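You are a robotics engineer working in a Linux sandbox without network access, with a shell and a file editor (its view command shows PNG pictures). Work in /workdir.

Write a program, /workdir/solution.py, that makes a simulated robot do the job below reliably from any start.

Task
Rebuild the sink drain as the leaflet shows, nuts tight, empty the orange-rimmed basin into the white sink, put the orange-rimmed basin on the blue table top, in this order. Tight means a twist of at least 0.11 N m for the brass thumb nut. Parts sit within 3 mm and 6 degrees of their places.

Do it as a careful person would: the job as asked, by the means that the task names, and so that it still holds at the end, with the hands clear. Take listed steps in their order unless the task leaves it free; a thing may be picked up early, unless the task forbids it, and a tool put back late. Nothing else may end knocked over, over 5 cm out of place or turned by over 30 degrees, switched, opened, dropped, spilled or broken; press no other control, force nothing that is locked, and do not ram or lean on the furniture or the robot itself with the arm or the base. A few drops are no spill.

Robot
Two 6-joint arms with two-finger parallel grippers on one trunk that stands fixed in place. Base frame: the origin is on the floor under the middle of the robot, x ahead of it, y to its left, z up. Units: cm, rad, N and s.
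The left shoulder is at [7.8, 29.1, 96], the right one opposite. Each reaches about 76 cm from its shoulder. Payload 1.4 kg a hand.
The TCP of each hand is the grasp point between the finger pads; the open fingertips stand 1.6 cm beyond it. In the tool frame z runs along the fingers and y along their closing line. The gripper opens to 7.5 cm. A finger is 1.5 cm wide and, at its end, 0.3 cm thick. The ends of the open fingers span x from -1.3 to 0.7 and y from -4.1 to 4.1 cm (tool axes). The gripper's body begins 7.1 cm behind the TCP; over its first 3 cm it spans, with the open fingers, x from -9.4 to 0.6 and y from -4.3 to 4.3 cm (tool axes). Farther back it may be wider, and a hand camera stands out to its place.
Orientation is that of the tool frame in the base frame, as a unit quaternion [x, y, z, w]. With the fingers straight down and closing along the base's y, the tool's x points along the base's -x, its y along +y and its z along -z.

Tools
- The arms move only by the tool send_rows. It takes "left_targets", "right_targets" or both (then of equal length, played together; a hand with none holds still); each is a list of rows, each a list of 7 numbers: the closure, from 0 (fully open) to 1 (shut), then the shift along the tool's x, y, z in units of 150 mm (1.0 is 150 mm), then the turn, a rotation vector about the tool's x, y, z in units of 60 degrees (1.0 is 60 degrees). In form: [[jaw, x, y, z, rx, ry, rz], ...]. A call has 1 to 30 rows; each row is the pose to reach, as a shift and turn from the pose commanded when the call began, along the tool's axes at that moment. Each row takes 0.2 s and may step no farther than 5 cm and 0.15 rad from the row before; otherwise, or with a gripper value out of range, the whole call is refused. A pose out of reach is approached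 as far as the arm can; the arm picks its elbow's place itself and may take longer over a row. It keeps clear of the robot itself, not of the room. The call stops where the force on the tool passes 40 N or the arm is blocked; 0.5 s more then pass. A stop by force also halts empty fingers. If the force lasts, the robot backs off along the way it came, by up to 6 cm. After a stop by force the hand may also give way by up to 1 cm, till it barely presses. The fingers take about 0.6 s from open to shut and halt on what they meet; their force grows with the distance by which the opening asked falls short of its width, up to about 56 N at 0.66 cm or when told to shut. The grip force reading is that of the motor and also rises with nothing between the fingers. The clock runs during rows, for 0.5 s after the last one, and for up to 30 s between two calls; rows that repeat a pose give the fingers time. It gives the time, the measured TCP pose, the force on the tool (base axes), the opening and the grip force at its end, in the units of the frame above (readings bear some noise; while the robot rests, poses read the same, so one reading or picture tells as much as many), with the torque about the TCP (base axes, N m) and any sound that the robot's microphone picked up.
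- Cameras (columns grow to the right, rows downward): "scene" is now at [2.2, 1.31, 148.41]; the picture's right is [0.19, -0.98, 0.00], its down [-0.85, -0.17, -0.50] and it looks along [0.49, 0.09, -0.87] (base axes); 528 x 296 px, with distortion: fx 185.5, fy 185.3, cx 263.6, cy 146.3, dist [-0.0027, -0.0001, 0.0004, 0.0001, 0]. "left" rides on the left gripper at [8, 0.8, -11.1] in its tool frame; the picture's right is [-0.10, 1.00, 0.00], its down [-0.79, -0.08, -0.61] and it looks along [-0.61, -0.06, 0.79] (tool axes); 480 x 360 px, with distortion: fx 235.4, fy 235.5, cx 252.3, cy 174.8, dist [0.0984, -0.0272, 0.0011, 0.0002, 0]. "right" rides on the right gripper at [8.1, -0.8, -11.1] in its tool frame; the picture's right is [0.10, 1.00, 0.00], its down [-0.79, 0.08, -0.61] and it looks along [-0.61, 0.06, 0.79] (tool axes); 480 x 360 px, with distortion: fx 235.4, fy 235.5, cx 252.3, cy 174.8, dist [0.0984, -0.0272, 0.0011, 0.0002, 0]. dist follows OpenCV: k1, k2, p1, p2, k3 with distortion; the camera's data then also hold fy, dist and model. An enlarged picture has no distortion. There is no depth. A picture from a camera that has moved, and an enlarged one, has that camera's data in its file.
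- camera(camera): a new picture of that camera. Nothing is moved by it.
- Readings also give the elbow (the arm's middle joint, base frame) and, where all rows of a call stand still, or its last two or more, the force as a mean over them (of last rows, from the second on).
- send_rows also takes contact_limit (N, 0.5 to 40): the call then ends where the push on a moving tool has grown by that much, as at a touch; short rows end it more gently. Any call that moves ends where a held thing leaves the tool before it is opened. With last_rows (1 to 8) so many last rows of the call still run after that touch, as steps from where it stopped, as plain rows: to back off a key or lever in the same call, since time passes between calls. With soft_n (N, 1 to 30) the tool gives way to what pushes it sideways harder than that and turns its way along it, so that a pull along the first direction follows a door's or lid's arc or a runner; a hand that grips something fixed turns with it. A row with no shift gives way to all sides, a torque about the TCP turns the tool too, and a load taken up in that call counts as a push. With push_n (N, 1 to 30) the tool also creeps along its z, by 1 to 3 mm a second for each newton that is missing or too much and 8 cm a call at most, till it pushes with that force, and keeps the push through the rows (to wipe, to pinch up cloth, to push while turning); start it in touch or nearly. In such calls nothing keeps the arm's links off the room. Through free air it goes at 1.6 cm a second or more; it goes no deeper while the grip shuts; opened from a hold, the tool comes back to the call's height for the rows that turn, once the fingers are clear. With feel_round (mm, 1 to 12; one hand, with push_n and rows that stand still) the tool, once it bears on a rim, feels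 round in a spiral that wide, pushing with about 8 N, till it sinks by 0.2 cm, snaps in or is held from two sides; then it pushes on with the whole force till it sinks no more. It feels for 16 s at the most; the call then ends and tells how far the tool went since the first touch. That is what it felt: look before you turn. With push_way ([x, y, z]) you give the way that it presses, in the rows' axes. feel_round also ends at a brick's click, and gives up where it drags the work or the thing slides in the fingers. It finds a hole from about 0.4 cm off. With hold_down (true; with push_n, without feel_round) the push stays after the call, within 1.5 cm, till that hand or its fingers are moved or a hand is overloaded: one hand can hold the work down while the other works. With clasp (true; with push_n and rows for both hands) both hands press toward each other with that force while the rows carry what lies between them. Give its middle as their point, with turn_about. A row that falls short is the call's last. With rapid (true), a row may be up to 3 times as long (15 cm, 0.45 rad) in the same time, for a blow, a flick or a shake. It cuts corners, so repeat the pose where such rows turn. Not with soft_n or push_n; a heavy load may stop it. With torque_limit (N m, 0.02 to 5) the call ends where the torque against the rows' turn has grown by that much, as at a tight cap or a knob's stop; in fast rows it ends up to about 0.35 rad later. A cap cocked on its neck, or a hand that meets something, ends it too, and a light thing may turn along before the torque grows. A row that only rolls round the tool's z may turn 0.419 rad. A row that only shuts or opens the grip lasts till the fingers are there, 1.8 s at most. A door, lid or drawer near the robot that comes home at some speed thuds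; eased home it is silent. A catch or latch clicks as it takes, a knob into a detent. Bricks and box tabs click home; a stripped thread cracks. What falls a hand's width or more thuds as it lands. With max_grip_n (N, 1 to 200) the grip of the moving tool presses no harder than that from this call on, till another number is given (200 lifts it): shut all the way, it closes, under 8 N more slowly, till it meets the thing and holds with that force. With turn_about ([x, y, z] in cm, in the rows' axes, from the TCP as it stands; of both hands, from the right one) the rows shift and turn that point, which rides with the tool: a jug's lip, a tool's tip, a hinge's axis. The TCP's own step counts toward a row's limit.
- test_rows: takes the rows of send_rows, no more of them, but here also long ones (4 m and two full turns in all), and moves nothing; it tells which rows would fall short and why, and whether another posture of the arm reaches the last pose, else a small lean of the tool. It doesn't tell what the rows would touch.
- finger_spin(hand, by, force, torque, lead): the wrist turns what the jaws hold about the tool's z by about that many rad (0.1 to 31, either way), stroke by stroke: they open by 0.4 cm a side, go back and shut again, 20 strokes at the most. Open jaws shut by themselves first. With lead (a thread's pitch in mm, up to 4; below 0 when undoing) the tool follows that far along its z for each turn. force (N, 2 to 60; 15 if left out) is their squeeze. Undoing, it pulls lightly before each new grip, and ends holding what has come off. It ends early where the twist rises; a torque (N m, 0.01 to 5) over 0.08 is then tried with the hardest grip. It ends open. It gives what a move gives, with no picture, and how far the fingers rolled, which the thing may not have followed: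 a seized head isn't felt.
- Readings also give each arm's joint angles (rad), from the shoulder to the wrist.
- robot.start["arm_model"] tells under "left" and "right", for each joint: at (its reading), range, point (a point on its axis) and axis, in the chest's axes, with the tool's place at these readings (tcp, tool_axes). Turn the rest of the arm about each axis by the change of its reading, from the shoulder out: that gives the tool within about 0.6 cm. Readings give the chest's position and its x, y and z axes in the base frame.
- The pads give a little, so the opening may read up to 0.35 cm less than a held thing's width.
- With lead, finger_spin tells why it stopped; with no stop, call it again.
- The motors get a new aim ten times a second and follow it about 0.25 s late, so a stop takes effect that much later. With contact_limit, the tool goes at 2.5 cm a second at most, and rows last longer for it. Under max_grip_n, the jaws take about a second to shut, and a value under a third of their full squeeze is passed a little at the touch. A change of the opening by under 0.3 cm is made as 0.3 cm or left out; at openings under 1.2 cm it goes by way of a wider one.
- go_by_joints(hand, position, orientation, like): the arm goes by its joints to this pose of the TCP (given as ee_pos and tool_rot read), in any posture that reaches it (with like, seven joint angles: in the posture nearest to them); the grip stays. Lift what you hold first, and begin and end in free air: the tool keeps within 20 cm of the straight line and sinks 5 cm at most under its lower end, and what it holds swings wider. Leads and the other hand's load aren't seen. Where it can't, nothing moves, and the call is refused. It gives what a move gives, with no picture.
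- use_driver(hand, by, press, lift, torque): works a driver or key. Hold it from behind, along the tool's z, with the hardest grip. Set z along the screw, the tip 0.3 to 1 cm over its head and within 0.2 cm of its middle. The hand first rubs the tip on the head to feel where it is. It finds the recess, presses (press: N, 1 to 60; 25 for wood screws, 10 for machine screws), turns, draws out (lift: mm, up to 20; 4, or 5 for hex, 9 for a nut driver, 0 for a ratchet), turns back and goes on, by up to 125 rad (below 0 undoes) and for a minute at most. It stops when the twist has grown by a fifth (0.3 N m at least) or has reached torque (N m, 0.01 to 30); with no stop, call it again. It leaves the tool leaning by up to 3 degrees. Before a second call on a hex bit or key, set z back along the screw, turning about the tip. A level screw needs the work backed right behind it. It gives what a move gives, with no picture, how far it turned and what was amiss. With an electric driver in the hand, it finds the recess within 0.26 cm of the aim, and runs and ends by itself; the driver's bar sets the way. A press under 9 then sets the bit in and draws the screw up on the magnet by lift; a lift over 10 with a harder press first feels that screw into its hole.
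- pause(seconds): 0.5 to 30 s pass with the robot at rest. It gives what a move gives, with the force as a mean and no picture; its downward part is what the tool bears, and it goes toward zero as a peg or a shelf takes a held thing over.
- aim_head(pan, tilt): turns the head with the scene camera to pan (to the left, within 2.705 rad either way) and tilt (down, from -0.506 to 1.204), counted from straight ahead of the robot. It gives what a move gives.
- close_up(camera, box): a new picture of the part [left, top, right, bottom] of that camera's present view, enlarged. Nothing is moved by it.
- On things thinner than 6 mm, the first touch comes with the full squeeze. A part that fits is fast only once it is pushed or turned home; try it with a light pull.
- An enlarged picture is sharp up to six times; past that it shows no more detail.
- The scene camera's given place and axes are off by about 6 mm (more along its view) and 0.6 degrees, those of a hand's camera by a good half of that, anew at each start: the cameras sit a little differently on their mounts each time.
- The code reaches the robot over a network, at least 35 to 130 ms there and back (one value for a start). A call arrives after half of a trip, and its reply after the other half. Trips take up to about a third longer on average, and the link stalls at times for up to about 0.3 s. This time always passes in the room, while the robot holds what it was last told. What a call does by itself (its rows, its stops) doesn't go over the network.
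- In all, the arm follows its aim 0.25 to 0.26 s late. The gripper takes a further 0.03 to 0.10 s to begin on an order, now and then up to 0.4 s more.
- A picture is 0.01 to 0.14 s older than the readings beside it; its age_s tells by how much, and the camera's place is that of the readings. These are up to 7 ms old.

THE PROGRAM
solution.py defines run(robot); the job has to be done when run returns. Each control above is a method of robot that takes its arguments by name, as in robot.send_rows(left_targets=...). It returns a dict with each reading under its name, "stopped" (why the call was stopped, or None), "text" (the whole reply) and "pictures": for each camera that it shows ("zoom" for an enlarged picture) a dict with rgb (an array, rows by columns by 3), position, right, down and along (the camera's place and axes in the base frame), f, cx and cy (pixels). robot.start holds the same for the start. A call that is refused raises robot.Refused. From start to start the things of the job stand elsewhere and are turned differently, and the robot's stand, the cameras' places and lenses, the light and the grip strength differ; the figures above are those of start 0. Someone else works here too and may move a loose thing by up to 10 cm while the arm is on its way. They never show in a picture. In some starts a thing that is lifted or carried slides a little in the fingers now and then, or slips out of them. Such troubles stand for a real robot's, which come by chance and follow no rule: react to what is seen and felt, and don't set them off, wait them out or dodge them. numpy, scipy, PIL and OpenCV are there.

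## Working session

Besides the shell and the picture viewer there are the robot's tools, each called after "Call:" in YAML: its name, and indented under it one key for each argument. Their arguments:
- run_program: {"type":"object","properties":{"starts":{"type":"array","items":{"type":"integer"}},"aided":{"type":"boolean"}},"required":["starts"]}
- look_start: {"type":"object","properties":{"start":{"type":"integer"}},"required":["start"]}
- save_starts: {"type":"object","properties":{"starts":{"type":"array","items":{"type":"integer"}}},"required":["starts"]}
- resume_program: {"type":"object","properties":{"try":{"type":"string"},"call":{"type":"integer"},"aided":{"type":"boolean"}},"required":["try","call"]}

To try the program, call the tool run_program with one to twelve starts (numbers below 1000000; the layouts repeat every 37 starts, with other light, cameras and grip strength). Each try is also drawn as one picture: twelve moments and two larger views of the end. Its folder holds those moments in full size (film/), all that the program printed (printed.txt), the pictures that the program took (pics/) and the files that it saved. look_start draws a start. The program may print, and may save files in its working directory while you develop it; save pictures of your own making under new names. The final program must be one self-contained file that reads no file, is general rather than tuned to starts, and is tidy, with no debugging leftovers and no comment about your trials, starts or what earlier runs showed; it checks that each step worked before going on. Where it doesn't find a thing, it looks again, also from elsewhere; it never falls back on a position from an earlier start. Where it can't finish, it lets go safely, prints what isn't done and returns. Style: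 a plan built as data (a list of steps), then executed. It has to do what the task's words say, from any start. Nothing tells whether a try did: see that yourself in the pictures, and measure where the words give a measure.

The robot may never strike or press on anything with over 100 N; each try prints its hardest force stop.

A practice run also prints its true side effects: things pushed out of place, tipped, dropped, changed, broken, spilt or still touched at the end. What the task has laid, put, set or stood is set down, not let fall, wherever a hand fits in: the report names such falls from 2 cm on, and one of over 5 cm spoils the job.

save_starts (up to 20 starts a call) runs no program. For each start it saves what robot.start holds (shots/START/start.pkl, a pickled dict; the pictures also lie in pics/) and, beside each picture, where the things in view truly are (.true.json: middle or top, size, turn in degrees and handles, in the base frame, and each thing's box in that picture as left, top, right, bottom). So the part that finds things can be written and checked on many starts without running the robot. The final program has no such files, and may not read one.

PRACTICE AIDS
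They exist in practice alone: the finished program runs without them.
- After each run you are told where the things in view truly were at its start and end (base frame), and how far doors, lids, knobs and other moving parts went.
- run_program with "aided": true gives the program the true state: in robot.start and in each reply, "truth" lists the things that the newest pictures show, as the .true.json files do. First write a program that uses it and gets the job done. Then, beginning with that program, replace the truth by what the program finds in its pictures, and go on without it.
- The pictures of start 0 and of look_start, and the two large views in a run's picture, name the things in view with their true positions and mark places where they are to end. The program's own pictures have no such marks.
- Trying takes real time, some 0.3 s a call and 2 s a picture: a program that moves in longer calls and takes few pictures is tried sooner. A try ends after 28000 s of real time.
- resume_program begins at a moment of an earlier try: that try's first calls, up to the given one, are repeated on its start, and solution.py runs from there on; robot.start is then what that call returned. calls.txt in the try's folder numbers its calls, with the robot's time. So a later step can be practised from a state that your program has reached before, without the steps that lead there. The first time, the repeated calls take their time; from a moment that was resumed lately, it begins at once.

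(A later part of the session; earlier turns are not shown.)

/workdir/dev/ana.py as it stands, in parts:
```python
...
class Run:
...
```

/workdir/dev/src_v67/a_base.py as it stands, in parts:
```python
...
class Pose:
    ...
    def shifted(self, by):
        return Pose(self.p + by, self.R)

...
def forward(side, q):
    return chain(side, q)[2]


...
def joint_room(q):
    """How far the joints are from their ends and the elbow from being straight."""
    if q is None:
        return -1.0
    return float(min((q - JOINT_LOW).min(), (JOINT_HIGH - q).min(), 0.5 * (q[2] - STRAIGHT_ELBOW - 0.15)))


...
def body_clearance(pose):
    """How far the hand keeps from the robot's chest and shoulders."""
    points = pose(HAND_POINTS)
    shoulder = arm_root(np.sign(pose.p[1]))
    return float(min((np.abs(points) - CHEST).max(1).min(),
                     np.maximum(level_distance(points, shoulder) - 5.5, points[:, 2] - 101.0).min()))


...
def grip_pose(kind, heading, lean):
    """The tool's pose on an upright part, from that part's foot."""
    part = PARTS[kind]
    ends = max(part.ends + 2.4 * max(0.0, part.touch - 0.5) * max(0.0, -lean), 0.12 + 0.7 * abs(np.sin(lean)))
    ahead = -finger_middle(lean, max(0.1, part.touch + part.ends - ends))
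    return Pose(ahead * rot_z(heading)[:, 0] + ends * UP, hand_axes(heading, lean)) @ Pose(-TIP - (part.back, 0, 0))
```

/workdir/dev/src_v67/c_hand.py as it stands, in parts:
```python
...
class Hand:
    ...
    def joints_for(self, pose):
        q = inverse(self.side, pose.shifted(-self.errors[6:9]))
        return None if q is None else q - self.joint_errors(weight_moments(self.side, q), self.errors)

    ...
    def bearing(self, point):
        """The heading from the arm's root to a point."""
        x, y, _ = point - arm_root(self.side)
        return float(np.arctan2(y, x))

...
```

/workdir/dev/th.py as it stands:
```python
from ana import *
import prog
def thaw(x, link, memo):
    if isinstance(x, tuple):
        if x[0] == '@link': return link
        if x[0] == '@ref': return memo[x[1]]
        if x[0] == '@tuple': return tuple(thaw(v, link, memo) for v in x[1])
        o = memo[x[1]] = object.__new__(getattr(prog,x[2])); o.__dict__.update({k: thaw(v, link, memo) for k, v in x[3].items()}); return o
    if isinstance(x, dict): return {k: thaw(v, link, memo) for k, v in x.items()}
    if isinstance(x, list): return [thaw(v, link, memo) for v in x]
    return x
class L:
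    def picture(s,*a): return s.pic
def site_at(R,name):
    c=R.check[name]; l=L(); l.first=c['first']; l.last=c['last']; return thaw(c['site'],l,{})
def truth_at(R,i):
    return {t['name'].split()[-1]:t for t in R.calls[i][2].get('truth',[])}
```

```bash
cd /workdir; sed -n 268,356p dev/src/a_base.py; cat dev/src/d_site.py
```

```text
    return float(np.arctan2(-pose.R[0, 1], pose.R[1, 1]))


# ------------------------------------------------------------------ the gripper's shape

FULL_GAP = 7.5
TIP = np.array([0.0, 0.0, 1.6])         # middle of the fingers' ends, in the tool frame
FINGER_SECTIONS = [(1.6, -0.65, 0.7, 0.3), (0.1, -2.05, 0.71, 0.5), (-0.9, -2.95, 0.72, 0.72),
                   (-3.4, -5.3, 0.78, 1.6), (-6.7, -9.5, 0.85, 2.4)]        # z, x from, x to, thickness


def finger_corners(gap, which):
    return np.array([[x, which * (gap / 2 + t), z] for z, x0, x1, thick in FINGER_SECTIONS
                     for x in (x0, x1) for t in (0, thick)])


@lru_cache(None)
def hand_solids(gap):
    """The fingers and the gripper's body as convex solids: rows of planes, in the tool frame."""
    body = [[x, y, z] for x in (-9.6, 0.9) for y in (-6.5, 6.5) for z in (-6.7, -16.0)]
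    solids = [np.array(body)]
    for which in (-1, 1):
        corners = finger_corners(gap, which)
        solids += [corners[:12], corners[8:]]
    return [ConvexHull(s).equations for s in solids]


def hidden_by(solids, eye, points):
    """Which points are hidden from the eye by one of the convex solids."""
    hidden = np.zeros(len(points), bool)
    for planes in solids:
        start = planes[:, :3] @ eye + planes[:, 3] - 0.04
        slope = (points - eye) @ planes[:, :3].T
        reach = -start / np.where(np.abs(slope) < 1e-9, 1e-9, slope)
        enter = np.where(slope < 0, reach, -np.inf).max(1)
        leave = np.where(slope >= 0, reach, np.inf).min(1)
        hidden |= (enter < leave) & (enter < 1) & (leave > 0)
    return hidden


def drum_solid(pose, radius, height):
    return ConvexHull(pose(drum(0.0, radius, height))).equations


@lru_cache(None)
def finger_points(gap):
    """Points along the fingers' edges, in the tool frame."""
    points = []
    for which in (-1, 1):
        corners = finger_corners(gap, which).reshape(-1, 4, 3)
        points += [a + share * (b - a) for a, b in zip(corners, corners[1:]) for share in (0, 0.2, 0.4, 0.6, 0.8)]
    return np.vstack(points)


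BODY_POINTS = np.array([[x, y, z] for x in (-9.6, -4.4, 0.9) for y in (-6.5, -3, 0, 3, 6.5) for z in (-6.7, -9.5)]
                       + [[8 + x, y, z - 11.1] for x, z in ((1.5, 0), (-1.5, 0), (0, 1.4)) for y in (-2.1, 0, 2.1)])
HAND_POINTS = np.vstack([finger_points(4.0)[::3], BODY_POINTS])
CHEST = np.array([16.2, 43.1, 85.7])    # front, side and top of the beam that carries the arms


def body_clearance(pose):
    """How far the hand keeps from the robot's chest and shoulders."""
    points = pose(HAND_POINTS)
    shoulder = arm_root(np.sign(pose.p[1]))
    return float(min((np.abs(points) - CHEST).max(1).min(),
                     np.maximum(level_distance(points, shoulder) - 5.5, points[:, 2] - 101.0).min()))


def past_chest(eye, point):
    """How far a point lies beyond what the chest hides from an eye."""
    if eye[0] > CHEST[0] or abs(eye[1] + point[1]) / 2 > CHEST[1] + 3:
        return 9.0
    return float(point[0] - CHEST[0] - (CHEST[0] - eye[0]) * (CHEST[2] - point[2]) / max(eye[2] - CHEST[2], 0.5))


def finger_middle(lean, height):
    """How far the middle of a leaning finger lies ahead of its end, at a height above that end."""
    c, s = np.cos(lean), np.sin(lean)
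    back = -(0.7 + s * height) / c
    front = 0.65 * c + (0.93 * c - s) * max(0.0, height - 0.65 * s) / (c + 0.93 * s)
    return (back + front) / 2


def grip_pose(kind, heading, lean):
    """The tool's pose on an upright part, from that part's foot."""
    part = PARTS[kind]
    ends = max(part.ends + 2.4 * max(0.0, part.touch - 0.5) * max(0.0, -lean), 0.12 + 0.7 * abs(np.sin(lean)))
    ahead = -finger_middle(lean, max(0.1, part.touch + part.ends - ends))
    return Pose(ahead * rot_z(heading)[:, 0] + ends * UP, hand_axes(heading, lean)) @ Pose(-TIP - (part.back, 0, 0))


# ------------------------------------------------------------------ the robot at the sink

class Site:
    """The robot, and what it has learnt about where things are."""

    def __init__(self, robot):
        self.link = Link(robot)
        self.hands = {name: Hand(self.link, name) for name in SIDE}
        self.drain = self.white = self.leaflet = self.basin = self.overview = None
        self.loose = []                 # (kind, foot) of the parts that stand about
        self.fitted = []                # kinds of the parts that are in the drain
        self.basin_way = []             # the poses that the basin has passed since it was gripped
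        self.water = USUAL_WATER        # the weight of what it holds, in N

    def other(self, hand):
        return self.hands["right" if hand.name == "left" else "left"]

    # ---- keeping clear

    def in_sink(self, points):
        """How far points lie inside the sink's walls."""
        return (SINK_INNER - np.abs(np.asarray(points)[..., :2] - self.drain[:2])).min(-1)

    def before_leaflet(self, points):
        foot = np.full(len(points), self.drain[0] + SINK_OUTER[0] + 1.0)
        if self.leaflet is not None:
            line = np.polyval(self.leaflet, points[:, 1])
            foot = np.where(points[:, 1] > self.drain[1] + SINK_OUTER[1], line, np.maximum(line, foot))
        foot = np.where(points[:, 1] > self.drain[1], foot + 0.3 * (points[:, 2] - TABLE_Z), self.drain[0] + TABLE_BACK)
        return foot - points[:, 0]

    def off_furniture(self, points):
        """How far points keep from the sink's walls and rim, and from the leaflet."""
        inside = self.in_sink(points)
        walls = np.max([inside, SINK_INNER[0] - SINK_OUTER[0] - inside, points[:, 2] - RIM_Z], 0)
        return float(np.minimum(walls, self.before_leaflet(points)).min())

    def off_tap(self, points):
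        off = points - self.drain - TAP
        off = np.c_[np.minimum(off[:, 0], 0), off[:, 1], off[:, 2] - np.clip(off[:, 2], 0, 6)]
        return float(np.linalg.norm(off, axis=1).min())

    def off_ground(self, points):
        return float((points[:, 2] - np.where(self.in_sink(points) > 0, FLOOR_Z, TABLE_Z)).min())

    def off_parts(self, points, but=None):
        """How far points keep from the loose parts, but for the one at a given place."""
        return min((float(np.maximum(level_distance(points, foot) - PARTS[kind].radius,
                                     points[:, 2] - foot[2] - PARTS[kind].height).min())
                    for kind, foot in self.loose if but is None or level_distance(foot, but) > 1.0), default=9.0)

    def off_basin(self, points):
        if self.basin is None:
            return 9.0
        return float(np.maximum(level_distance(points, self.basin) - BASIN_RADIUS,
                                points[:, 2] - TABLE_Z - BASIN_HEIGHT).min())

    def clearance(self, pose, gap, but=None):
        """How far the hand keeps from all that is known, the ground under its fingers aside."""
        body = pose(BODY_POINTS)
        points = np.vstack([pose(finger_points(gap)), body])
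        return min(self.off_furniture(points), self.off_ground(body), self.off_parts(points, but),
                   self.off_basin(points) - 0.8)

    def wrist_clearance(self, hand, pose):
        """How far the wrist and the gripper's body keep from the tall things, at a pose within reach."""
        points, body = wrist_points(hand.side, hand.joints_for(pose)) + hand.errors[6:9], pose(BODY_POINTS)
        return min(self.off_tap(points) - 8.0, self.off_tap(body) - 6.0, self.before_leaflet(points).min() - 3.5,
                   self.off_basin(points) - 4.5, self.off_basin(body) - 1.3)

    def bore_clearance(self, pose, gap):
        """How far the fingers keep from the drain's steps, and from its studs."""
        points = pose(finger_points(gap)) - self.drain
        steps = min(np.maximum(radius - level_distance(points, 0.0), points[:, 2] - z).min() for radius, z in BORE)
        studs = pose.inverse()(self.drain + STUDS + STUD_TOP * UP)
        return float(steps), min(float((studs @ s[:, :3].T + s[:, 3]).max(1).min()) for s in hand_solids(gap)) - 0.25

    def roof(self, points, margin):
        """The heights that points must keep on their way."""
        heights = np.where(self.in_sink(points) > 2.0, FLOOR_Z + 1.0, RIM_Z) + margin
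        for kind, foot in self.loose:
            near = level_distance(points, foot) < PARTS[kind].radius + 2.5
            heights[near] = np.maximum(heights[near], foot[2] + PARTS[kind].height + 3.0)
        at_basin = points[:, 1] < self.drain[1] - SINK_INNER[1] - 1
        if self.basin is not None:
            at_basin |= level_distance(points, self.basin) < BASIN_RADIUS + 2.0
        heights[at_basin] = TABLE_Z + BASIN_HEIGHT + 3.0
        at_chest = (np.abs(points[:, :2]) < CHEST[:2] + 2.0).all(1)
        heights[at_chest] = np.maximum(heights[at_chest], CHEST[2] + 2.0)
        return heights

    # ---- getting about

    def raised(self, hand, pose, height):
        """The pose with the fingers' ends at a height at least, drawn in as the arm's reach or the tap demands."""
        pose = pose.shifted(UP * max(0.0, height - pose(TIP)[2]))
        inward = -rot_z(hand.bearing(pose.p))[:, 0]
        ways = [(d, 0.0) for d in np.arange(0, 16, 0.25)] + [(d, a) for a in (0.1, 0.2, 0.3, 0.45) for d in (0, 3, 6)]
        choices = (pose.turned(turn(np.cross(UP, inward) * lean), pose(TIP)).shifted(d * inward) for d, lean in ways)
        return next((choice for choice in choices
                     if joint_room(hand.joints_for(choice)) > 0 and self.wrist_clearance(hand, choice) > 0), pose)

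    def upright_way(self, hand, pose, heights):
        count = int(abs(heights[1] - heights[0]) / 2) + 2
        return [self.raised(hand, pose, z) for z in np.linspace(*heights, count)[1:]]

    def rise(self, hand, height):
        if height > hand.goal(TIP)[2] + 0.05:
            hand.follow(self.upright_way(hand, hand.goal, (hand.goal(TIP)[2], height)), 8.0)

    def way_over(self, hand, pose):
        """Poses that lead to a pose over all that stands in between, no higher than they need."""
        shape, margin = HAND_POINTS, 5.0
        if hand.load is not None:
            part = PARTS[hand.load]
            shape, margin = np.vstack([shape, hand.held(drum(0.0, part.radius, part.height))]), 3.0
        poses = [hand.goal] + hand.way_to(pose)
        if len(poses) < 6 and level_distance(pose(TIP), hand.goal(TIP)) < 3:
            return poses[1:]
        needs = [p(TIP)[2] + (self.roof(p(shape), margin) - p(shape)[:, 2]).max() for p in poses]
        heights = [max(needs[max(0, k - 1):k + 2] + [p(TIP)[2]]) for k, p in enumerate(poses)]
        return (self.upright_way(hand, poses[0], (poses[0](TIP)[2], heights[0]))
                + [self.raised(hand, p, z) for p, z in zip(poses[1:], heights[1:])]
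                + self.upright_way(hand, pose, (heights[-1], pose(TIP)[2])))

    def travel(self, hand, pose, speed=14.0, alone=True):
        if alone:
            self.park(self.other(hand))
        hand.lag = np.zeros(3)
        for _ in range(3):
            arrived = hand.follow(self.way_over(hand, pose), speed)
            if hand.load is not None and not hand.holds():
                raise Trouble("the %s slipped out of the fingers" % hand.load)
            if arrived:
                return
            speed = 9.0
        raise Trouble("the %s arm did not get where it should" % hand.name)

    def park(self, hand):
        """Swing an arm aside, out of the head's view and the other arm's way."""
        heading = 1.15 * hand.side
        pose = Pose(arm_root(hand.side) + 24 * rot_z(heading)[:, 0] + 2 * UP, hand_axes(heading, 0.0))
        if norm(hand.goal.p - pose.p) < 3:
            return
        if self.drain is None:
            hand.follow(hand.way_to(pose), 20.0)
        else:
            self.travel(hand, pose, 20.0, alone=False)

    def view_pose(self, hand, point, heading, elevation, distance, above=0.25):
        """The hand's pose from which its camera sees a point, an angle above the picture's middle."""
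        sight = rot_z(heading) @ [np.cos(elevation), 0, -np.sin(elevation)]
        R = hand_axes(heading, np.pi / 2 - elevation + above - np.arccos(hand.mount.axis[2]))
        return Pose(point - distance * sight - R @ hand.mount.p, R)

    def go_to_see(self, hand, point, turned, elevation, distance):
        """Point the hand's camera at a point, as nearly in the given way as the arm can.  True if it can."""
        bearing = hand.bearing(point)
        choices = (self.view_pose(hand, point, bearing + turned * share, elevation - lower, distance + farther)
                   for share in (1, 0.75, 0.5, 0.25, 0) for lower in (0, 0.1, 0.2, -0.2, -0.4) for farther in (0, 3, 6))
        return self.go_to_first(hand, choices)

    def go_to_first(self, hand, poses):
        """Bring the hand to rest at the first of the poses that it can freely take.  True if there is one."""
        pose = next((p for p in poses if hand.room(p) > 0.08 and self.clearance(p, FULL_GAP) > 2.0
                     and self.wrist_clearance(hand, p) > 0.5), None)
        if pose is not None:
            self.travel(hand, pose)
            hand.move(pose, rest=2)
        return pose is not None

    def go_above(self, point):
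        """Bring a hand's camera as steeply over a point as the arms allow.  Gives that hand."""
        for slants in ((0.0, 0.1), (0.2,), (0.3, 0.4)):
            for hand in sorted(self.hands.values(), key=lambda hand: norm(hand.goal.p - point)):
                views = [self.view_pose(hand, point, hand.bearing(point) + turned, 1.4, 23.0, 0.42)
                         for turned in (0, 0.5, -0.5, 1, -1, 1.4, -1.4, 1.7, -1.7)]
                choices = (view.turned(turn(-slant * rot_z(hand.bearing(point))[:, 1]), point)
                           for slant in slants for view in views)
                if self.go_to_first(hand, choices):
                    return hand
        raise Trouble("no hand can look straight down on the part")

    # ---- looking about

    def enlarged(self, points):
        """A picture of the head's camera, enlarged round some points."""
        if self.overview is None:
            self.overview = View(self.link.picture("scene"))
        return View(self.link.picture("scene", self.overview.box_round(points)), self.white)

    def head_view(self, xs, ys, zs):
        """An enlarged picture of a box, with both arms out of the way."""
        for hand in self.hands.values():
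            self.park(hand)
        return self.enlarged([[x, y, z] for x in xs for y in ys for z in zs])

    def parts_in(self, view):
        """The loose parts that a picture shows on the table and on the sink's floor, as (kind, foot)."""
        found, middle = [], self.drain[:2]
        table = grid(middle - (TABLE_FRONT + 1, SINK_OUTER[1] + 6), middle + (30, TABLE_SIDE), TABLE_Z, 0.25)
        floor = grid(middle - SINK_INNER - 4, middle + SINK_INNER + 4, FLOOR_Z, 0.25)
        through = floor + (view.camera.p - floor) * (RIM_Z - FLOOR_Z) / (view.camera.p[2] - FLOOR_Z)
        on_table = (self.in_sink(table) < 0.3) & (self.before_leaflet(table.reshape(-1, 3)) > 0).reshape(len(table), -1)
        on_floor = (self.in_sink(floor) > 0) & (self.in_sink(through) > 0) & (level_distance(floor, self.drain) > 7.0)
        zones = [(table, on_table), (floor, on_floor)]
        for kind in ("grate", "sieve", "funnel", "cup", "ring", "ball", "nut"):
            scores = [patch_scores(view, kind, places) * allowed for places, allowed in zones]
            for _ in range((2 if kind == "nut" else 1) - self.fitted.count(kind)):
                for other, foot in found:
                    for (places, _), score in zip(zones, scores):
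                        score[level_distance(places, foot) < PARTS[other].radius + 0.9] = 0
                foot, score = max((best_patch(places, score) for (places, _), score in zip(zones, scores)),
                                  key=lambda patch: patch[1])
                if score > 0.5:
                    found.append((kind, foot))
        return found

    def basin_in(self, view):
        """The foot of the basin that a picture shows on the table, or None."""
        places = grid(self.drain[:2] - (45, 85), self.drain[:2] + (50, 10), TABLE_Z, 0.5)
        foot, score = best_patch(places, patch_scores(view, "basin", places))
        if score < 0.3:
            return None
        found = fit(view, "basin", fit(view, "basin", Pose(foot), 0.8, 0.02).pose, 0.4, 0.02)
        stands = found.good() and found.pose.tilt < 0.1 and abs(found.pose.p[2] - TABLE_Z) < 3.5
        return found.pose.p if stands else None

    def sight_basin(self):
        """See where the basin stands now.  True if it is seen."""
        for reach in (0, 15):
            xs, ys = self.drain[:2, None] + [[-25 - reach, 28 + reach], [-68, -15 + reach]]
            foot = self.basin_in(self.head_view(xs, ys, [TABLE_Z, TABLE_Z + BASIN_HEIGHT]))
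            if foot is not None:
                self.basin = np.r_[foot[:2], TABLE_Z]
                return True
        return False

    def survey(self):
        """See where the basin and the loose parts are now."""
        self.sight_basin()
        view = self.head_view(self.drain[0] + np.array([-25, 27]), self.drain[1] + np.array([-18, 65]), [TABLE_Z])
        if self.leaflet is None:
            self.leaflet = find_leaflet(view, self.drain)
        self.loose = self.parts_in(view)

    def misses(self, kind):
        """Whether a part of this kind is neither fitted nor known to stand about."""
        return [other for other, _ in self.loose].count(kind) + self.fitted.count(kind) < (2 if kind == "nut" else 1)

    def search(self, kind):
        """Look for a part with the left hand's camera, where the head's may not see it."""
        hand = self.hands["left"]
        for x, y, z in ((-16, 26, TABLE_Z), (-14, 48, TABLE_Z), (8, 44, TABLE_Z), (8, 24, TABLE_Z), (-8, 0, FLOOR_Z)):
            if self.go_to_see(hand, np.r_[self.drain[:2] + (x, y), z], 0.6 * np.sign(x), 1.15, 30.0):
                seen = [(other, foot) for other, foot in self.parts_in(hand.look()) if other == kind]
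                if seen:
                    self.loose += seen
                    return


def find_drain(site):
    for pan, tilt in ((0.15, 1.0), (-0.2, 0.9), (0.5, 0.9)):
        site.link.call("aim_head", pan=pan, tilt=tilt)
        site.overview = None
        view = site.head_view((22, 68), (-28, 24), [FLOOR_Z])
        found = find_flange(view, (45.0, -2.0), 22.0)
        if found is not None:
            view.balance(found[1])
            flange = fit(view, "drain", Pose(found[0]), (0.6, 0.6, 0.02), 0.01)
            if flange.good():
                site.drain, site.white = np.r_[flange.pose.p[:2], FLOOR_Z], found[1]
                return site.survey()
    raise Trouble("the drain was not found")


def calibrate(site, name):
    """Look at the drain from several sides, and at the own fingers, to learn an arm's errors."""
    hand = site.hands[name]
    for way in ((0.0, 0.85, 28), (0.9, 0.95, 24), (-0.9, 0.95, 24), (0.0, 0.7, 19), (0.4, 0.7, 22), (-0.4, 0.8, 30)):
        if not site.go_to_see(hand, site.drain, *way):
            continue
        rough = not hand.sightings
        view = hand.look(site.drain + circle(13.0 if rough else 7.5))
        spot = find_flange(view, site.drain, 7.0 if rough else 4.0)
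        if spot is None:
            continue
        if hand.white is None:
            hand.white = spot[1]
            view.balance(hand.white)
        flange = fit(view, "drain", fit(view, "drain", Pose(spot[0]), 0.9, 0.05).pose, 0.9, 0.05)
        if not flange.good(0.7, 0.5):
            continue
        if hand.tip_in_camera is None:
            hand.find_tips()
        hand.note(view, flange, find_studs(view, flange.pose))
        hand.calibrate(site.drain)
        if len(hand.sightings) >= 4 and hand.tip_in_camera is not None:
            return
    if len(hand.sightings) < 2 or hand.tip_in_camera is None:
        raise Trouble("the %s arm could not be calibrated" % name)
```

Call:
save_starts:
  starts: [36,73,110]

```text
shots/36: start.pkl, pics/000_scene.true.json, pics/000_right.true.json, pics/000_left.true.json
shots/73: start.pkl, pics/000_scene.true.json, pics/000_right.true.json, pics/000_left.true.json
shots/110: start.pkl, pics/000_scene.true.json, pics/000_right.true.json, pics/000_left.true.json
```

```bash
cd /workdir; ls runs/067_start36/pics | tail -50 | tr '\n' ' '; tail -75 runs/067_start36/calls.txt | tr '\n' ';'; sed -n 28,120p dev/src/a_base.py
```

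```text
430_zoom.json 430_zoom.png 431_zoom.json 431_zoom.png 435_zoom.json 435_zoom.png 438_zoom.json 438_zoom.png 443_left.json 443_left.png 445_zoom.json 445_zoom.png 446_zoom.json 446_zoom.png 450_zoom.json 450_zoom.png 453_zoom.json 453_zoom.png 457_left.json 457_left.png 460_zoom.json 460_zoom.png 461_zoom.json 461_zoom.png 465_zoom.json 465_zoom.png 468_zoom.json 468_zoom.png 472_left.json 472_left.png 474_zoom.json 474_zoom.png 475_zoom.json 475_zoom.png 480_zoom.json 480_zoom.png 483_zoom.json 483_zoom.png 487_left.json 487_left.png 489_zoom.json 489_zoom.png 490_zoom.json 490_zoom.png 494_zoom.json 494_zoom.png 497_zoom.json 497_zoom.png 502_left.json 502_left.png 375 699.2 s send_rows;376 703.7 s send_rows;377 705.0 s send_rows;378 705.1 s camera;379 711.5 s send_rows;380 711.7 s close_up;381 711.9 s close_up;382 719.0 s send_rows;383 721.6 s send_rows;384 722.9 s send_rows;385 723.0 s close_up;386 725.8 s send_rows;387 727.0 s send_rows;388 727.1 s close_up;389 733.5 s send_rows;390 738.0 s send_rows;391 739.2 s send_rows;392 739.4 s camera;393 745.5 s send_rows;394 745.6 s close_up;395 745.8 s close_up;396 752.9 s send_rows;397 755.5 s send_rows;398 756.8 s send_rows;399 756.9 s close_up;400 759.7 s send_rows;401 761.0 s send_rows;402 761.1 s close_up;403 767.6 s send_rows;404 772.0 s send_rows;405 773.3 s send_rows;406 773.4 s camera;407 779.4 s send_rows;408 779.5 s close_up;409 779.7 s close_up;410 786.7 s send_rows;411 789.4 s send_rows;412 790.6 s send_rows;413 790.7 s close_up;414 793.6 s send_rows;415 794.8 s send_rows;416 795.0 s close_up;417 801.4 s send_rows;418 805.8 s send_rows;419 807.0 s send_rows;420 807.2 s camera;421 813.2 s send_rows;422 813.3 s close_up;423 813.5 s close_up;424 820.6 s send_rows;425 823.3 s send_rows;426 824.5 s send_rows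;427 824.7 s close_up;428 827.5 s send_rows;429 828.7 s send_rows;430 828.8 s close_up;431 835.3 s send_rows;432 839.8 s send_rows;433 841.0 s send_rows;434 841.1 s camera;435 847.7 s send_rows;436 847.8 s close_up;437 848.0 s close_up;438 855.0 s send_rows;439 857.7 s send_rows;440 858.9 s send_rows;441 859.1 s close_up;442 861.9 s send_rows;443 863.1 s send_rows;444 863.2 s close_up;445 869.7 s send_rows;446 874.1 s send_rows;447 875.4 s send_rows;448 875.5 s camera;449 882.0 s send_rows;MIDDLE = np.zeros(3)                    # places in the drain, from its middle
STUDS = np.array([[0.0, 3.9, 0.0], [0.0, -3.9, 0.0]])
STUD_TOP = 1.05
BALL_RADIUS = 1.08
BASIN_RADIUS, BASIN_HEIGHT = 16.0, 11.6
UP = np.array([0.0, 0.0, 1.0])


@dataclass(frozen=True)
class Part:
    """A part's size, how it is gripped and where it belongs.  Heights are those of its foot."""
    radius: float
    height: float
    entry: float        # over the sink's floor, where it begins to go in
    seat: float         # over the sink's floor, in the finished drain
    drop: float         # how far above its seat it may be let go, where the fingers get no deeper
    ends: float         # how far above its foot the fingers end
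    touch: float        # how far above their ends they touch it
    free_gap: float
    grip_gap: float     # wider than the free gap for a part that is gripped from inside
    back: float = 0.0   # how far it is gripped from the fingers' middle toward their lower corner
    press: float = 0.0  # how much lower the fingers are sent, so that they bear on the ground

    @property
    def hollow(self):
        return self.grip_gap > self.free_gap


PARTS = {
    "cup": Part(2.25, 4.0, -0.3, -7.7, 1.5, 3.0, 1.0, 0.6, 2.45),
    "fallen cup": Part(2.25, 4.0, 0.0, 0.0, 0.0, 2.0, 0.9, 6.2, 3.7),
    "ball": Part(1.1, 2.2, -0.3, -7.3, 4.3, 0.85, 0.25, 3.6, 1.6),
    "ring": Part(2.9, 0.8, -0.3, -2.85, 0.8, 0.36, 0.44, 1.6, 4.3, press=0.35),
    "funnel": Part(2.9, 3.4, -0.3, -4.75, 2.4, 3.0, 0.2, 6.6, 5.3, back=0.25),
    "sieve": Part(2.9, 1.5, -0.3, -2.35, 1.8, 1.1, 0.2, 6.6, 5.3, back=0.25),
    "grate": Part(4.7, 2.2, STUD_TOP, -0.5, 0.2, 1.0, 0.5, 3.0, 0.6),
    "nut": Part(0.9, 1.4, STUD_TOP, 0.3, 0.2, 0.6, 0.35, 3.2, 1.15),
}


class Trouble(Exception):
    """A step did not work out."""


# ------------------------------------------------------------------ geometry

def rot_x(a):
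    c, s = np.cos(a), np.sin(a)
    return np.array([[1, 0, 0], [0, c, -s], [0, s, c]])


def rot_y(a):
    c, s = np.cos(a), np.sin(a)
    return np.array([[c, 0, s], [0, 1, 0], [-s, 0, c]])


def rot_z(a):
    c, s = np.cos(a), np.sin(a)
    return np.array([[c, -s, 0], [s, c, 0], [0, 0, 1]])


def turn(vector):
    return cv2.Rodrigues(np.asarray(vector, float))[0]


def turn_of(matrix):
    return Rotation.from_matrix(matrix).as_rotvec()


def norm(v):
    return float(np.linalg.norm(v))


def unit(v):
    return np.asarray(v, float) / np.linalg.norm(v, axis=-1, keepdims=True)


def wrap(angle, period=2 * np.pi):
    return (angle + period / 2) % period - period / 2


def ramp(x, zero, one):
    return np.clip((x - zero) / (one - zero), 0, 1)


def swing(a, b):
    """The smallest rotation that takes direction a to direction b."""
    axis = np.cross(a, b)
    return turn(axis / max(norm(axis), 1e-12) * np.arctan2(norm(axis), a @ b))


def circle(radius, z=0.0, n=48):
    a = np.arange(n) * 2 * np.pi / n
```

```bash
cd /workdir; python3 - <<'EOF'
import json
for s in (36,73,110):
    for c in ('scene','left'):
        T=json.load(open(f'shots/{s}/pics/000_{c}.true.json'))
        T=T if isinstance(T,list) else T.get('things',T)
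        for t in T:
            if 'nut' in t['name'] or 'table' in t['name']: print(s,c,t)
EOF
cd dev; python3 mont.py 2 1.0 ../runs/067_start36/pics/502_left.png ../runs/067_start36/pics/487_left.png ../runs/067_start36/pics/490_zoom.png ../runs/067_start36/pics/494_zoom.png; cat fake.py | head -60; sed -n 420,700p src/e_parts.py | grep -n "def put_in" -A60
```

```text
36 scene {'name': 'brass thumb nut', 'centre': [49.5, 41.7, 74.7], 'size': [1.7, 1.7, 1.4], 'yaw': 0.0, 'tilt': 0, 'foot_top_z': [74.0, 75.4]}
36 scene {'name': 'blue table top', 'top': [52.9, 0.0, 74.0], 'size': [128.0, 70.0], 'yaw': -90.0}
36 left {'name': 'brass thumb nut', 'centre': [49.5, 41.7, 74.7], 'size': [1.7, 1.7, 1.4], 'yaw': 0.0, 'tilt': 0, 'foot_top_z': [74.0, 75.4], 'box': [394, 149, 409, 162]}
36 left {'name': 'blue table top', 'top': [52.9, 0.0, 74.0], 'size': [128.0, 70.0], 'yaw': -90.0}
73 scene {'name': 'brass thumb nut', 'centre': [49.5, 41.7, 74.7], 'size': [1.7, 1.7, 1.4], 'yaw': 0.0, 'tilt': 0, 'foot_top_z': [74.0, 75.4], 'box': [144, 123, 150, 129]}
73 scene {'name': 'blue table top', 'top': [52.9, 0.0, 74.0], 'size': [128.0, 70.0], 'yaw': -90.0}
73 left {'name': 'brass thumb nut', 'centre': [49.5, 41.7, 74.7], 'size': [1.7, 1.7, 1.4], 'yaw': 0.0, 'tilt': 0, 'foot_top_z': [74.0, 75.4], 'box': [342, 149, 355, 161]}
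73 left {'name': 'blue table top', 'top': [52.9, 0.0, 74.0], 'size': [128.0, 70.0], 'yaw': -90.0}
110 scene {'name': 'brass thumb nut', 'centre': [49.5, 41.7, 74.7], 'size': [1.7, 1.7, 1.4], 'yaw': 0.0, 'tilt': 0, 'foot_top_z': [74.0, 75.4], 'box': [145, 122, 152, 127]}
110 scene {'name': 'blue table top', 'top': [52.9, 0.0, 74.0], 'size': [128.0, 70.0], 'yaw': -90.0}
110 left {'name': 'brass thumb nut', 'centre': [49.5, 41.7, 74.7], 'size': [1.7, 1.7, 1.4], 'yaw': 0.0, 'tilt': 0, 'foot_top_z': [74.0, 75.4], 'box': [355, 142, 368, 155]}
110 left {'name': 'blue table top', 'top': [52.9, 0.0, 74.0], 'size': [128.0, 70.0], 'yaw': -90.0}
from th import *
class Fake:
    """ideal kinematic link: records the joint path"""
    def __init__(s,site):
        s.site=site; s.first=site.link.first; s.last=dict(site.link.last); s.path=[]
        site.link=s
        for h in site.hands.values(): h.link=s
    def call(s,ctl,**a):
        for n,h in s.site.hands.items():
            rows=a.get(n+'_targets')
            if not rows: continue
            prev=h.command
            for r in rows:
                P=h.command@Pose(np.array(r[1:4])*15,turn(np.array(r[4:])*np.pi/3))
                for p in prev.steps_to(P,1.0,0.05):
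                    q=inverse(h.side,p)
                    if q is not None: s.path.append((n,q,h.load))
                prev=P
            s.last[n+'_ee_pos']=P.p; s.last[n+'_tool_rot']=Rotation.from_matrix(P.R).as_quat()
            if q is not None: s.last[n+'_joint angles']=np.insert(q,2,0)
            s.last[n+'_finger_gap']=FULL_GAP*(1-rows[-1][0])
        s.last.update(stopped=None,text=''); return s.last
    def worst(s):
        site=s.site; w=[99,99,99]
        for n,q,load in s.path:
            h=site.hands[n]; pts=wrist_points(h.side,q)+h.errors[6:9]; T=h.true_pose(q)
            w=np.minimum(w,[site.off_tap(pts),site.before_leaflet(pts).min(),site.off_tap(T(HAND_POINTS))])
        s.path=[]; return w
224:def put_in(site, kind, offset=MIDDLE, finish=None):
225-    """Fetch a part, seat it at an offset from the drain's middle and finish the work on it; try again if need be."""
226-    hand, tries = None, 0
227-    for one in site.hands.values():
228-        one.failed = []
229-    for failures in range(7):
230-        try:
231-            if hand is None:
232-                hand, tries = take_up(site, kind, offset, failures > 0), 0
233-            if hand is not None:
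234-                tries += 1
235-                seat_held(site, hand, offset, tries > 2)
236-            if finish is not None:
237-                finish(site, offset)
238-            return site.fitted.append(kind)
239-        except Trouble as trouble:
240-            if failures == 6:
241-                raise
242-            print("Going at it again, as %s." % trouble)
243-            hand = None
244-            for one in site.hands.values():
245-                one.failed.append(one.goal)
246-                if one.holds():
247-                    hand = one
248-                else:
249-                    let_go(site, one, one.goal(TIP)[2] + 2.0 * (one.goal(TIP)[2] < 82))
250-
251-
252-# ------------------------------------------------------------------ nudging a part in the drain
253-
254-def on_top(top, heading, aside, height=0.0):
255-    """The shut fingers' pose on a point, swung so that their ends move aside more than what is above them."""
256-    pose = Pose(top + 0.3 * UP + 0.1 * rot_z(heading)[:, 0], hand_axes(heading, 0.35)) @ Pose(-TIP)
257-    return pose.turned(turn(np.cross(aside, UP) / 4.8), top + 5.1 * UP).shifted(height * UP)
258-
259-
260-def rub(site, kind, spot, begin, end):
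261-    """Press the shut fingers lightly on a spot of a part, given from the drain, and draw them across it."""
262-    drain = site.drain
263-
264-    def cost(hand, heading):
265-        return (max(strain(site, hand, kind, on_top(drain + spot, heading, aside, height), drain)
266-                    for aside, height in ((begin, 0.0), (end, 0.0), (begin, 5.0)))
267-                + at_studs(site, on_top(drain + spot, heading, begin), 0.0) + 0.01 * norm(hand.goal.p - drain))
268-
269-    hand, heading = min(((hand, heading) for hand in site.hands.values() for heading in hand.bearing(drain) + TURNS),
270-                        key=lambda choice: cost(*choice))
271-    if cost(hand, heading) >= NEVER:
272-        raise Trouble("no hand reaches the %s in the drain" % kind)
273-    hand.ask_gap(0.0)
274-    site.travel(hand, on_top(drain + spot, heading, begin, 7.6).shifted(0.8 * across(hand, drain)))
275-    for height, slant in ((6.8, 0.55), (6.0, 0.35), (5.0, 0.15), (4.0, 0), (3.0, 0), (2.0, 0), (1.2, 0), (0.55, 0)):
276-        hand.creep(on_top(drain + spot, heading, begin, height).shifted(slant * across(hand, drain)))
277-        if height == 6.0:
278-            drain = sight_drain(site, hand, hand.look(drum(drain, 6.0, 1.5)), drain)
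279-    free_lag = hand.lag.copy()
280-    for aside in [begin] * 2 + list(np.linspace(begin, end, int(norm(end - begin) / 0.25) + 2)) + [end]:
281-        height = hand.pose()(TIP)[2] - on_top(drain + spot, heading, aside)(TIP)[2]
```

View /workdir/m.png

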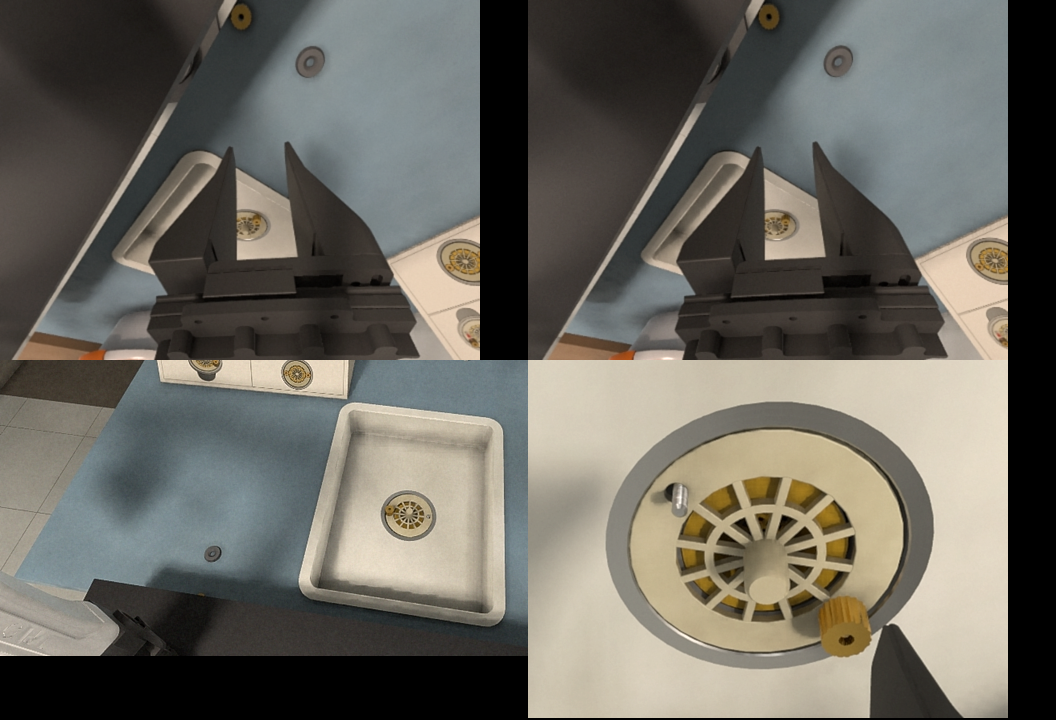

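```bash
cd /workdir/dev; sed -n 195,266p src/a_base.py; cat > n1.py <<'EOF'
from th import *
from prog import *
R=Run('066.133')
site=site_at(R,'9') if '9' in R.check else site_at(R,9)
site.drain=np.array([41.9,0,67.]); site.loose=[]
h=site.hands['left']
import sys
foot=np.array([float(sys.argv[1]),float(sys.argv[2]),74.])
print('errors',h.errors[:9].round(2),'bearing',h.bearing(foot))
heads=np.arange(-3.0,3.01,0.2)
print('      '+' '.join('%5.1f'%x for x in heads))
for what in ('joint','body'):
  print(what)
  for lean in np.arange(-0.9,0.71,0.1):
    row=[]
    for hd in heads:
        pose=grip_pose('nut',hd,lean).shifted(foot); q=h.joints_for(pose)
        j=joint_room(q)
        row.append('%5.2f'%j if what=='joint' and j>-0.2 else '%5.1f'%body_clearance(forward(1,q)) if j>0 else '    .')
    print('%5.1f '%lean+' '.join(row))
EOF
python3 n1.py 17.9 31.8
```

```text
def chain(side, q):
    """The joints' places and axes, and the tool's pose, at joint angles q."""
    R = rot_z(-side * q[0])
    points = [arm_root(side)]
    points.append(points[-1] + SHOULDER_OUT * R[:, 0])
    points.append(points[-1] + R @ rot_y(q[1]) @ (UPPER_ARM * UP))
    points.append(points[-1] + R @ rot_y(q[1] + q[2] - np.pi / 2) @ FOREARM)
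    axes = [-side * UP, R[:, 1], R[:, 1], R[:, 1]]
    R = R @ rot_y(q[1] + q[2] + q[3] - np.pi)
    points += [points[-1] - WRIST_LINK * R[:, 2]] * 2
    axes.append(side * R[:, 0])
    R = R @ rot_x(side * (q[4] - np.pi / 2))
    axes.append(side * R[:, 2])
    R = R @ rot_z(side * q[5])
    return np.array(points), np.array(axes), Pose(points[-1] + R @ WRIST_TO_TCP, R @ FINGERS_DOWN)


def wrist_points(side, q):
    """The middles of the wrist's motors."""
    points, axes, _ = chain(side, q)
    return np.array([points[3], points[4], points[4] + 5.0 * side * axes[4]])


def forward(side, q):
    return chain(side, q)[2]


def inverse(side, pose):
    """The joint angles that give the tool this pose, or None."""
    R = pose.R @ FINGERS_DOWN
    wrist = pose.p - R @ WRIST_TO_TCP - arm_root(side)
    heading = np.arctan2(wrist[1], wrist[0])
    R = rot_z(-heading) @ R
    pitch, roll, spin = np.arctan2(R[0, 2], R[2, 2]), np.arcsin(np.clip(-R[1, 2], -1, 1)), np.arctan2(R[1, 0], R[1, 1])
    out = np.hypot(wrist[0], wrist[1]) - SHOULDER_OUT + WRIST_LINK * np.sin(pitch)
    up = wrist[2] + WRIST_LINK * np.cos(pitch)
    fore = norm(FOREARM)
    cosine = (out ** 2 + up ** 2 - UPPER_ARM ** 2 - fore ** 2) / (2 * UPPER_ARM * fore)
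    if abs(cosine) > 1:
        return None
    bend = np.arccos(cosine)
    shoulder = np.arctan2(out, up) - np.arctan2(fore * np.sin(bend), UPPER_ARM + fore * cosine)
    elbow = bend + STRAIGHT_ELBOW
    return np.array([-side * heading, shoulder, elbow, pitch + np.pi - shoulder - elbow,
                     side * roll + np.pi / 2, side * spin])


def joint_room(q):
    """How far the joints are from their ends and the elbow from being straight."""
    if q is None:
        return -1.0
    return float(min((q - JOINT_LOW).min(), (JOINT_HIGH - q).min(), 0.5 * (q[2] - STRAIGHT_ELBOW - 0.15)))


def weight_moments(side, q):
    """Roughly what the arm's own weight loads each joint with, in N m."""
    points, axes, tool = chain(side, q)
    places = np.array([points[1], (points[1] + points[2]) / 2, (points[2] + points[3]) / 2, points[3], points[4],
                       (2 * points[4] + tool.p) / 3])
    masses = np.array([0.0, 1.4, 1.0, 0.45, 0.4, 0.8])
    beyond = np.cumsum(masses[::-1])[::-1]
    lever = np.cumsum((masses[:, None] * places)[::-1], 0)[::-1] - beyond[:, None] * points
    return 0.098 * (lever[:, 0] * axes[:, 1] - lever[:, 1] * axes[:, 0])


def hand_axes(heading, lean):
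    """Fingers down, closing across the heading, their tips leaning along it."""
    return rot_z(heading) @ rot_y(-lean) @ FINGERS_DOWN


errors [-0.    0.    0.01 -0.01  0.03  0.01 -1.    0.25  0.49] bearing 0.15012248601576228
       -3.0  -2.8  -2.6  -2.4  -2.2  -2.0  -1.8  -1.6  -1.4  -1.2  -1.0  -0.8  -0.6  -0.4  -0.2   0.0   0.2   0.4   0.6   0.8   1.0   1.2   1.4   1.6   1.8   2.0   2.2   2.4   2.6   2.8   3.0
joint
 -0.9  0.05  0.33  0.38  0.45  0.54  0.65  0.76  0.70  0.61  0.52  0.44  0.38  0.32  0.27  0.24  0.23  0.23  0.24  0.27  0.31  0.36  0.43  0.50  0.59  0.68  0.78  0.67  0.56  0.47  0.28 -0.08
 -0.8     .     .     .     .     .     . -0.18  0.05  0.12  0.16  0.21  0.24  0.27  0.29  0.30  0.31  0.31  0.30  0.29  0.28  0.25  0.21  0.17  0.13  0.10 -0.11     .     .     .     .     .
 -0.7     .     . -0.13 -0.02  0.09  0.20  0.31  0.40  0.49  0.57  0.65  0.71  0.76  0.75  0.72  0.70  0.70  0.71  0.74  0.77  0.72  0.66  0.59  0.51  0.42  0.33  0.22  0.11  0.00 -0.11     .
 -0.6     .     . -0.16 -0.04  0.07  0.18  0.28  0.38  0.47  0.55  0.62  0.68  0.73  0.77  0.76  0.75  0.75  0.76  0.78  0.74  0.69  0.63  0.56  0.48  0.40  0.30  0.20  0.09 -0.02 -0.13     .
 -0.5     .     .     . -0.08  0.03  0.14  0.24  0.33  0.41  0.49  0.56  0.62  0.67  0.70  0.73  0.74  0.75  0.73  0.71  0.68  0.63  0.57  0.51  0.43  0.35  0.26  0.16  0.05 -0.06 -0.18     .
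 -0.4     .     .     . -0.11 -0.00  0.10  0.19  0.28  0.36  0.43  0.49  0.55  0.59  0.63  0.65  0.66  0.66  0.65  0.63  0.60  0.56  0.50  0.44  0.37  0.29  0.21  0.12  0.02 -0.09 -0.20     .
 -0.3     .     . -0.20 -0.11 -0.02  0.07  0.15  0.23  0.30  0.36  0.42  0.47  0.51  0.54  0.56  0.57  0.58  0.57  0.55  0.52  0.48  0.43  0.37  0.31  0.24  0.16  0.08 -0.00 -0.09 -0.18     .
 -0.2     .     .     . -0.08 -0.02  0.05  0.12  0.19  0.25  0.30  0.35  0.39  0.43  0.46  0.47  0.48  0.48  0.48  0.46  0.43  0.40  0.36  0.31  0.26  0.20  0.13  0.07 -0.00 -0.07 -0.13     .
 -0.1     .     .     . -0.07  0.00  0.05  0.10  0.15  0.20  0.25  0.28  0.32  0.35  0.37  0.38  0.39  0.39  0.39  0.37  0.35  0.32  0.29  0.25  0.21  0.16  0.11  0.06  0.01 -0.03     .     .
 -0.0     .     .     .     .  0.03  0.07  0.10  0.14  0.17  0.20  0.22  0.25  0.27  0.28  0.29  0.30  0.30  0.29  0.28  0.27  0.25  0.23  0.20  0.17  0.14  0.11  0.08  0.05 -0.14     .     .
  0.1     .     .     .     . -0.12  0.11  0.12  0.13  0.15  0.16  0.17  0.18  0.19  0.20  0.20  0.20  0.20  0.20  0.20  0.19  0.18  0.17  0.16  0.15  0.14  0.12  0.11 -0.05     .     .     .
  0.2     .     .     .     .     . -0.03  0.15  0.14  0.14  0.13  0.13  0.12  0.12  0.11  0.11  0.11  0.11  0.11  0.11  0.12  0.12  0.12  0.13  0.14  0.14  0.15  0.03 -0.18     .     .     .
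  0.3     .     .     .     .     . -0.16  0.03  0.17  0.14  0.12  0.09  0.07  0.05  0.03  0.02  0.02  0.02  0.02  0.03  0.05  0.07  0.09  0.11  0.14  0.16  0.10 -0.10     .     .     .     .
  0.4     .     .     .     .     .     . -0.10  0.09  0.16  0.12  0.07  0.03 -0.01 -0.04 -0.06 -0.08 -0.08 -0.07 -0.05 -0.02  0.02  0.07  0.11  0.16  0.15 -0.04     .     .     .     .     .
  0.5     .     .     .     .     .     .     . -0.05  0.14  0.14  0.07  0.01 -0.06 -0.11 -0.15 -0.17 -0.17 -0.15 -0.12 -0.07 -0.01  0.06  0.12  0.19  0.01 -0.17     .     .     .     .     .
  0.6     .     .     .     .     .     .     . -0.19 -0.02  0.17  0.09  0.00 -0.09 -0.17     .     .     .     . -0.18 -0.10 -0.02  0.07  0.16  0.05 -0.13     .     .     .     .     .     .
  0.7     .     .     .     .     .     .     .     . -0.16  0.01  0.12  0.02 -0.09     .     .     .     .     .     . -0.11 -0.00  0.10  0.08 -0.10     .     .     .     .     .     .     .
body
 -0.9 -14.0 -13.9 -13.8 -13.7 -13.4 -11.8  -8.4  -4.6  -1.9   0.7   3.1   4.3   5.3   6.3   7.1   7.8   7.4   6.8   6.0   5.0   3.6   1.2   0.6  -0.9  -2.6  -4.1  -5.6  -6.4  -9.3 -11.3     .
 -0.8     .     .     .     .     .     .     .  -3.4  -4.7  -5.7  -7.5  -8.2  -8.3  -9.3 -11.6 -12.0 -12.0 -11.9 -11.9 -11.0  -8.9  -6.4  -5.0  -3.4  -2.6     .     .     .     .     .     .
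 -0.7     .     .     .     .  -9.2  -8.1  -6.3  -4.2  -3.4  -2.7  -1.8  -1.5  -1.6  -1.4  -1.1  -0.7  -0.8  -1.0  -1.0  -0.9  -1.6  -2.4  -3.1  -3.7  -5.0  -5.9  -7.5  -8.5  -9.4     .     .
 -0.6     .     .     .     .  -9.3  -8.0  -6.6  -4.3  -3.3  -2.4  -1.4  -0.5  -0.3  -0.1   0.3   0.8   0.6   0.3   0.2   0.0  -1.1  -2.1  -2.9  -3.6  -4.8  -5.6  -6.4  -8.7     .     .     .
 -0.5     .     .     .     .  -8.8  -8.2  -6.4  -4.3  -3.3  -2.5  -1.5  -0.3   0.1   0.5   0.9   1.4   1.1   0.8   0.6  -0.1  -1.2  -2.2  -3.0  -3.6  -4.8  -5.7  -6.2  -8.5     .     .     .
 -0.4     .     .     .     .     .  -7.5  -6.3  -4.2  -3.4  -2.7  -1.7  -0.6   0.4   0.7   1.1   1.6   1.4   1.0   0.8  -0.4  -1.5  -2.4  -3.1  -3.6  -4.7  -5.6  -6.1  -7.7     .     .     .
 -0.3     .     .     .     .     .  -6.3  -6.2  -4.2  -3.3  -2.9  -2.1  -1.1   0.1   0.9   1.3   1.6   1.5   1.2   0.3  -0.9  -1.8  -2.6  -3.2  -3.6  -4.6  -4.9  -6.3     .     .     .     .
 -0.2     .     .     .     .     .  -5.1  -5.1  -4.1  -3.2  -3.1  -2.4  -1.5  -0.5   0.7   0.3   0.5   0.6   0.3  -0.3  -1.3  -2.2  -2.9  -3.1  -3.6  -4.3  -4.5  -5.4     .     .     .     .
 -0.1     .     .     .     .  -4.7  -4.0  -4.0  -4.0  -3.2  -3.1  -2.8  -2.0  -1.1  -0.1  -0.9  -0.8  -0.6  -0.9  -0.9  -1.8  -2.6  -3.1  -3.1  -3.6  -3.7  -4.4  -5.0  -5.4     .     .     .
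 -0.0     .     .     .     .  -4.4  -3.6  -3.2  -3.3  -3.2  -3.2  -3.1  -2.5  -1.7  -0.7  -1.9  -2.0  -1.8  -2.1  -1.5  -2.4  -3.0  -3.2  -3.1  -3.2  -3.4  -3.8  -4.6  -4.5     .     .     .
  0.1     .     .     .     .     .  -3.3  -3.0  -3.4  -3.4  -3.3  -3.3  -3.0  -2.3  -1.3  -2.8  -3.1  -2.9  -3.1  -2.1  -2.9  -3.3  -3.3  -3.2  -3.2  -3.0  -3.6  -3.8     .     .     .     .
  0.2     .     .     .     .     .     .  -2.7  -3.4  -3.6  -3.5  -3.5  -3.5  -2.9  -2.2  -3.3  -4.1  -3.8  -3.7  -2.7  -3.4  -3.5  -3.5  -3.4  -3.4  -2.9  -3.2  -3.1     .     .     .     .
  0.3     .     .     .     .     .     .  -2.5  -3.4  -3.9  -3.8  -3.8  -3.8  -3.4  -3.2  -3.4  -4.9  -4.4  -3.9  -3.3  -3.9  -3.8  -3.8  -3.7  -3.5  -2.7  -2.6     .     .     .     .     .
  0.4     .     .     .     .     .     .     .  -3.3  -4.0  -4.2  -4.2  -4.4     .     .     .     .     .     .     .     .  -4.2  -4.2  -4.1  -3.6  -2.6     .     .     .     .     .     .
  0.5     .     .     .     .     .     .     .     .  -4.1  -4.6  -4.6  -4.6     .     .     .     .     .     .     .     .     .  -4.6  -4.4  -3.6  -2.5     .     .     .     .     .     .
  0.6     .     .     .     .     .     .     .     .     .  -4.8  -5.1  -5.1     .     .     .     .     .     .     .     .     .  -5.1  -4.6  -3.7     .     .     .     .     .     .     .
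  0.7     .     .     .     .     .     .     .     .     .  -4.9  -5.4  -5.5     .     .     .     .     .     .     .     .     .  -5.5  -4.7     .     .     .     .     .     .     .     .
```

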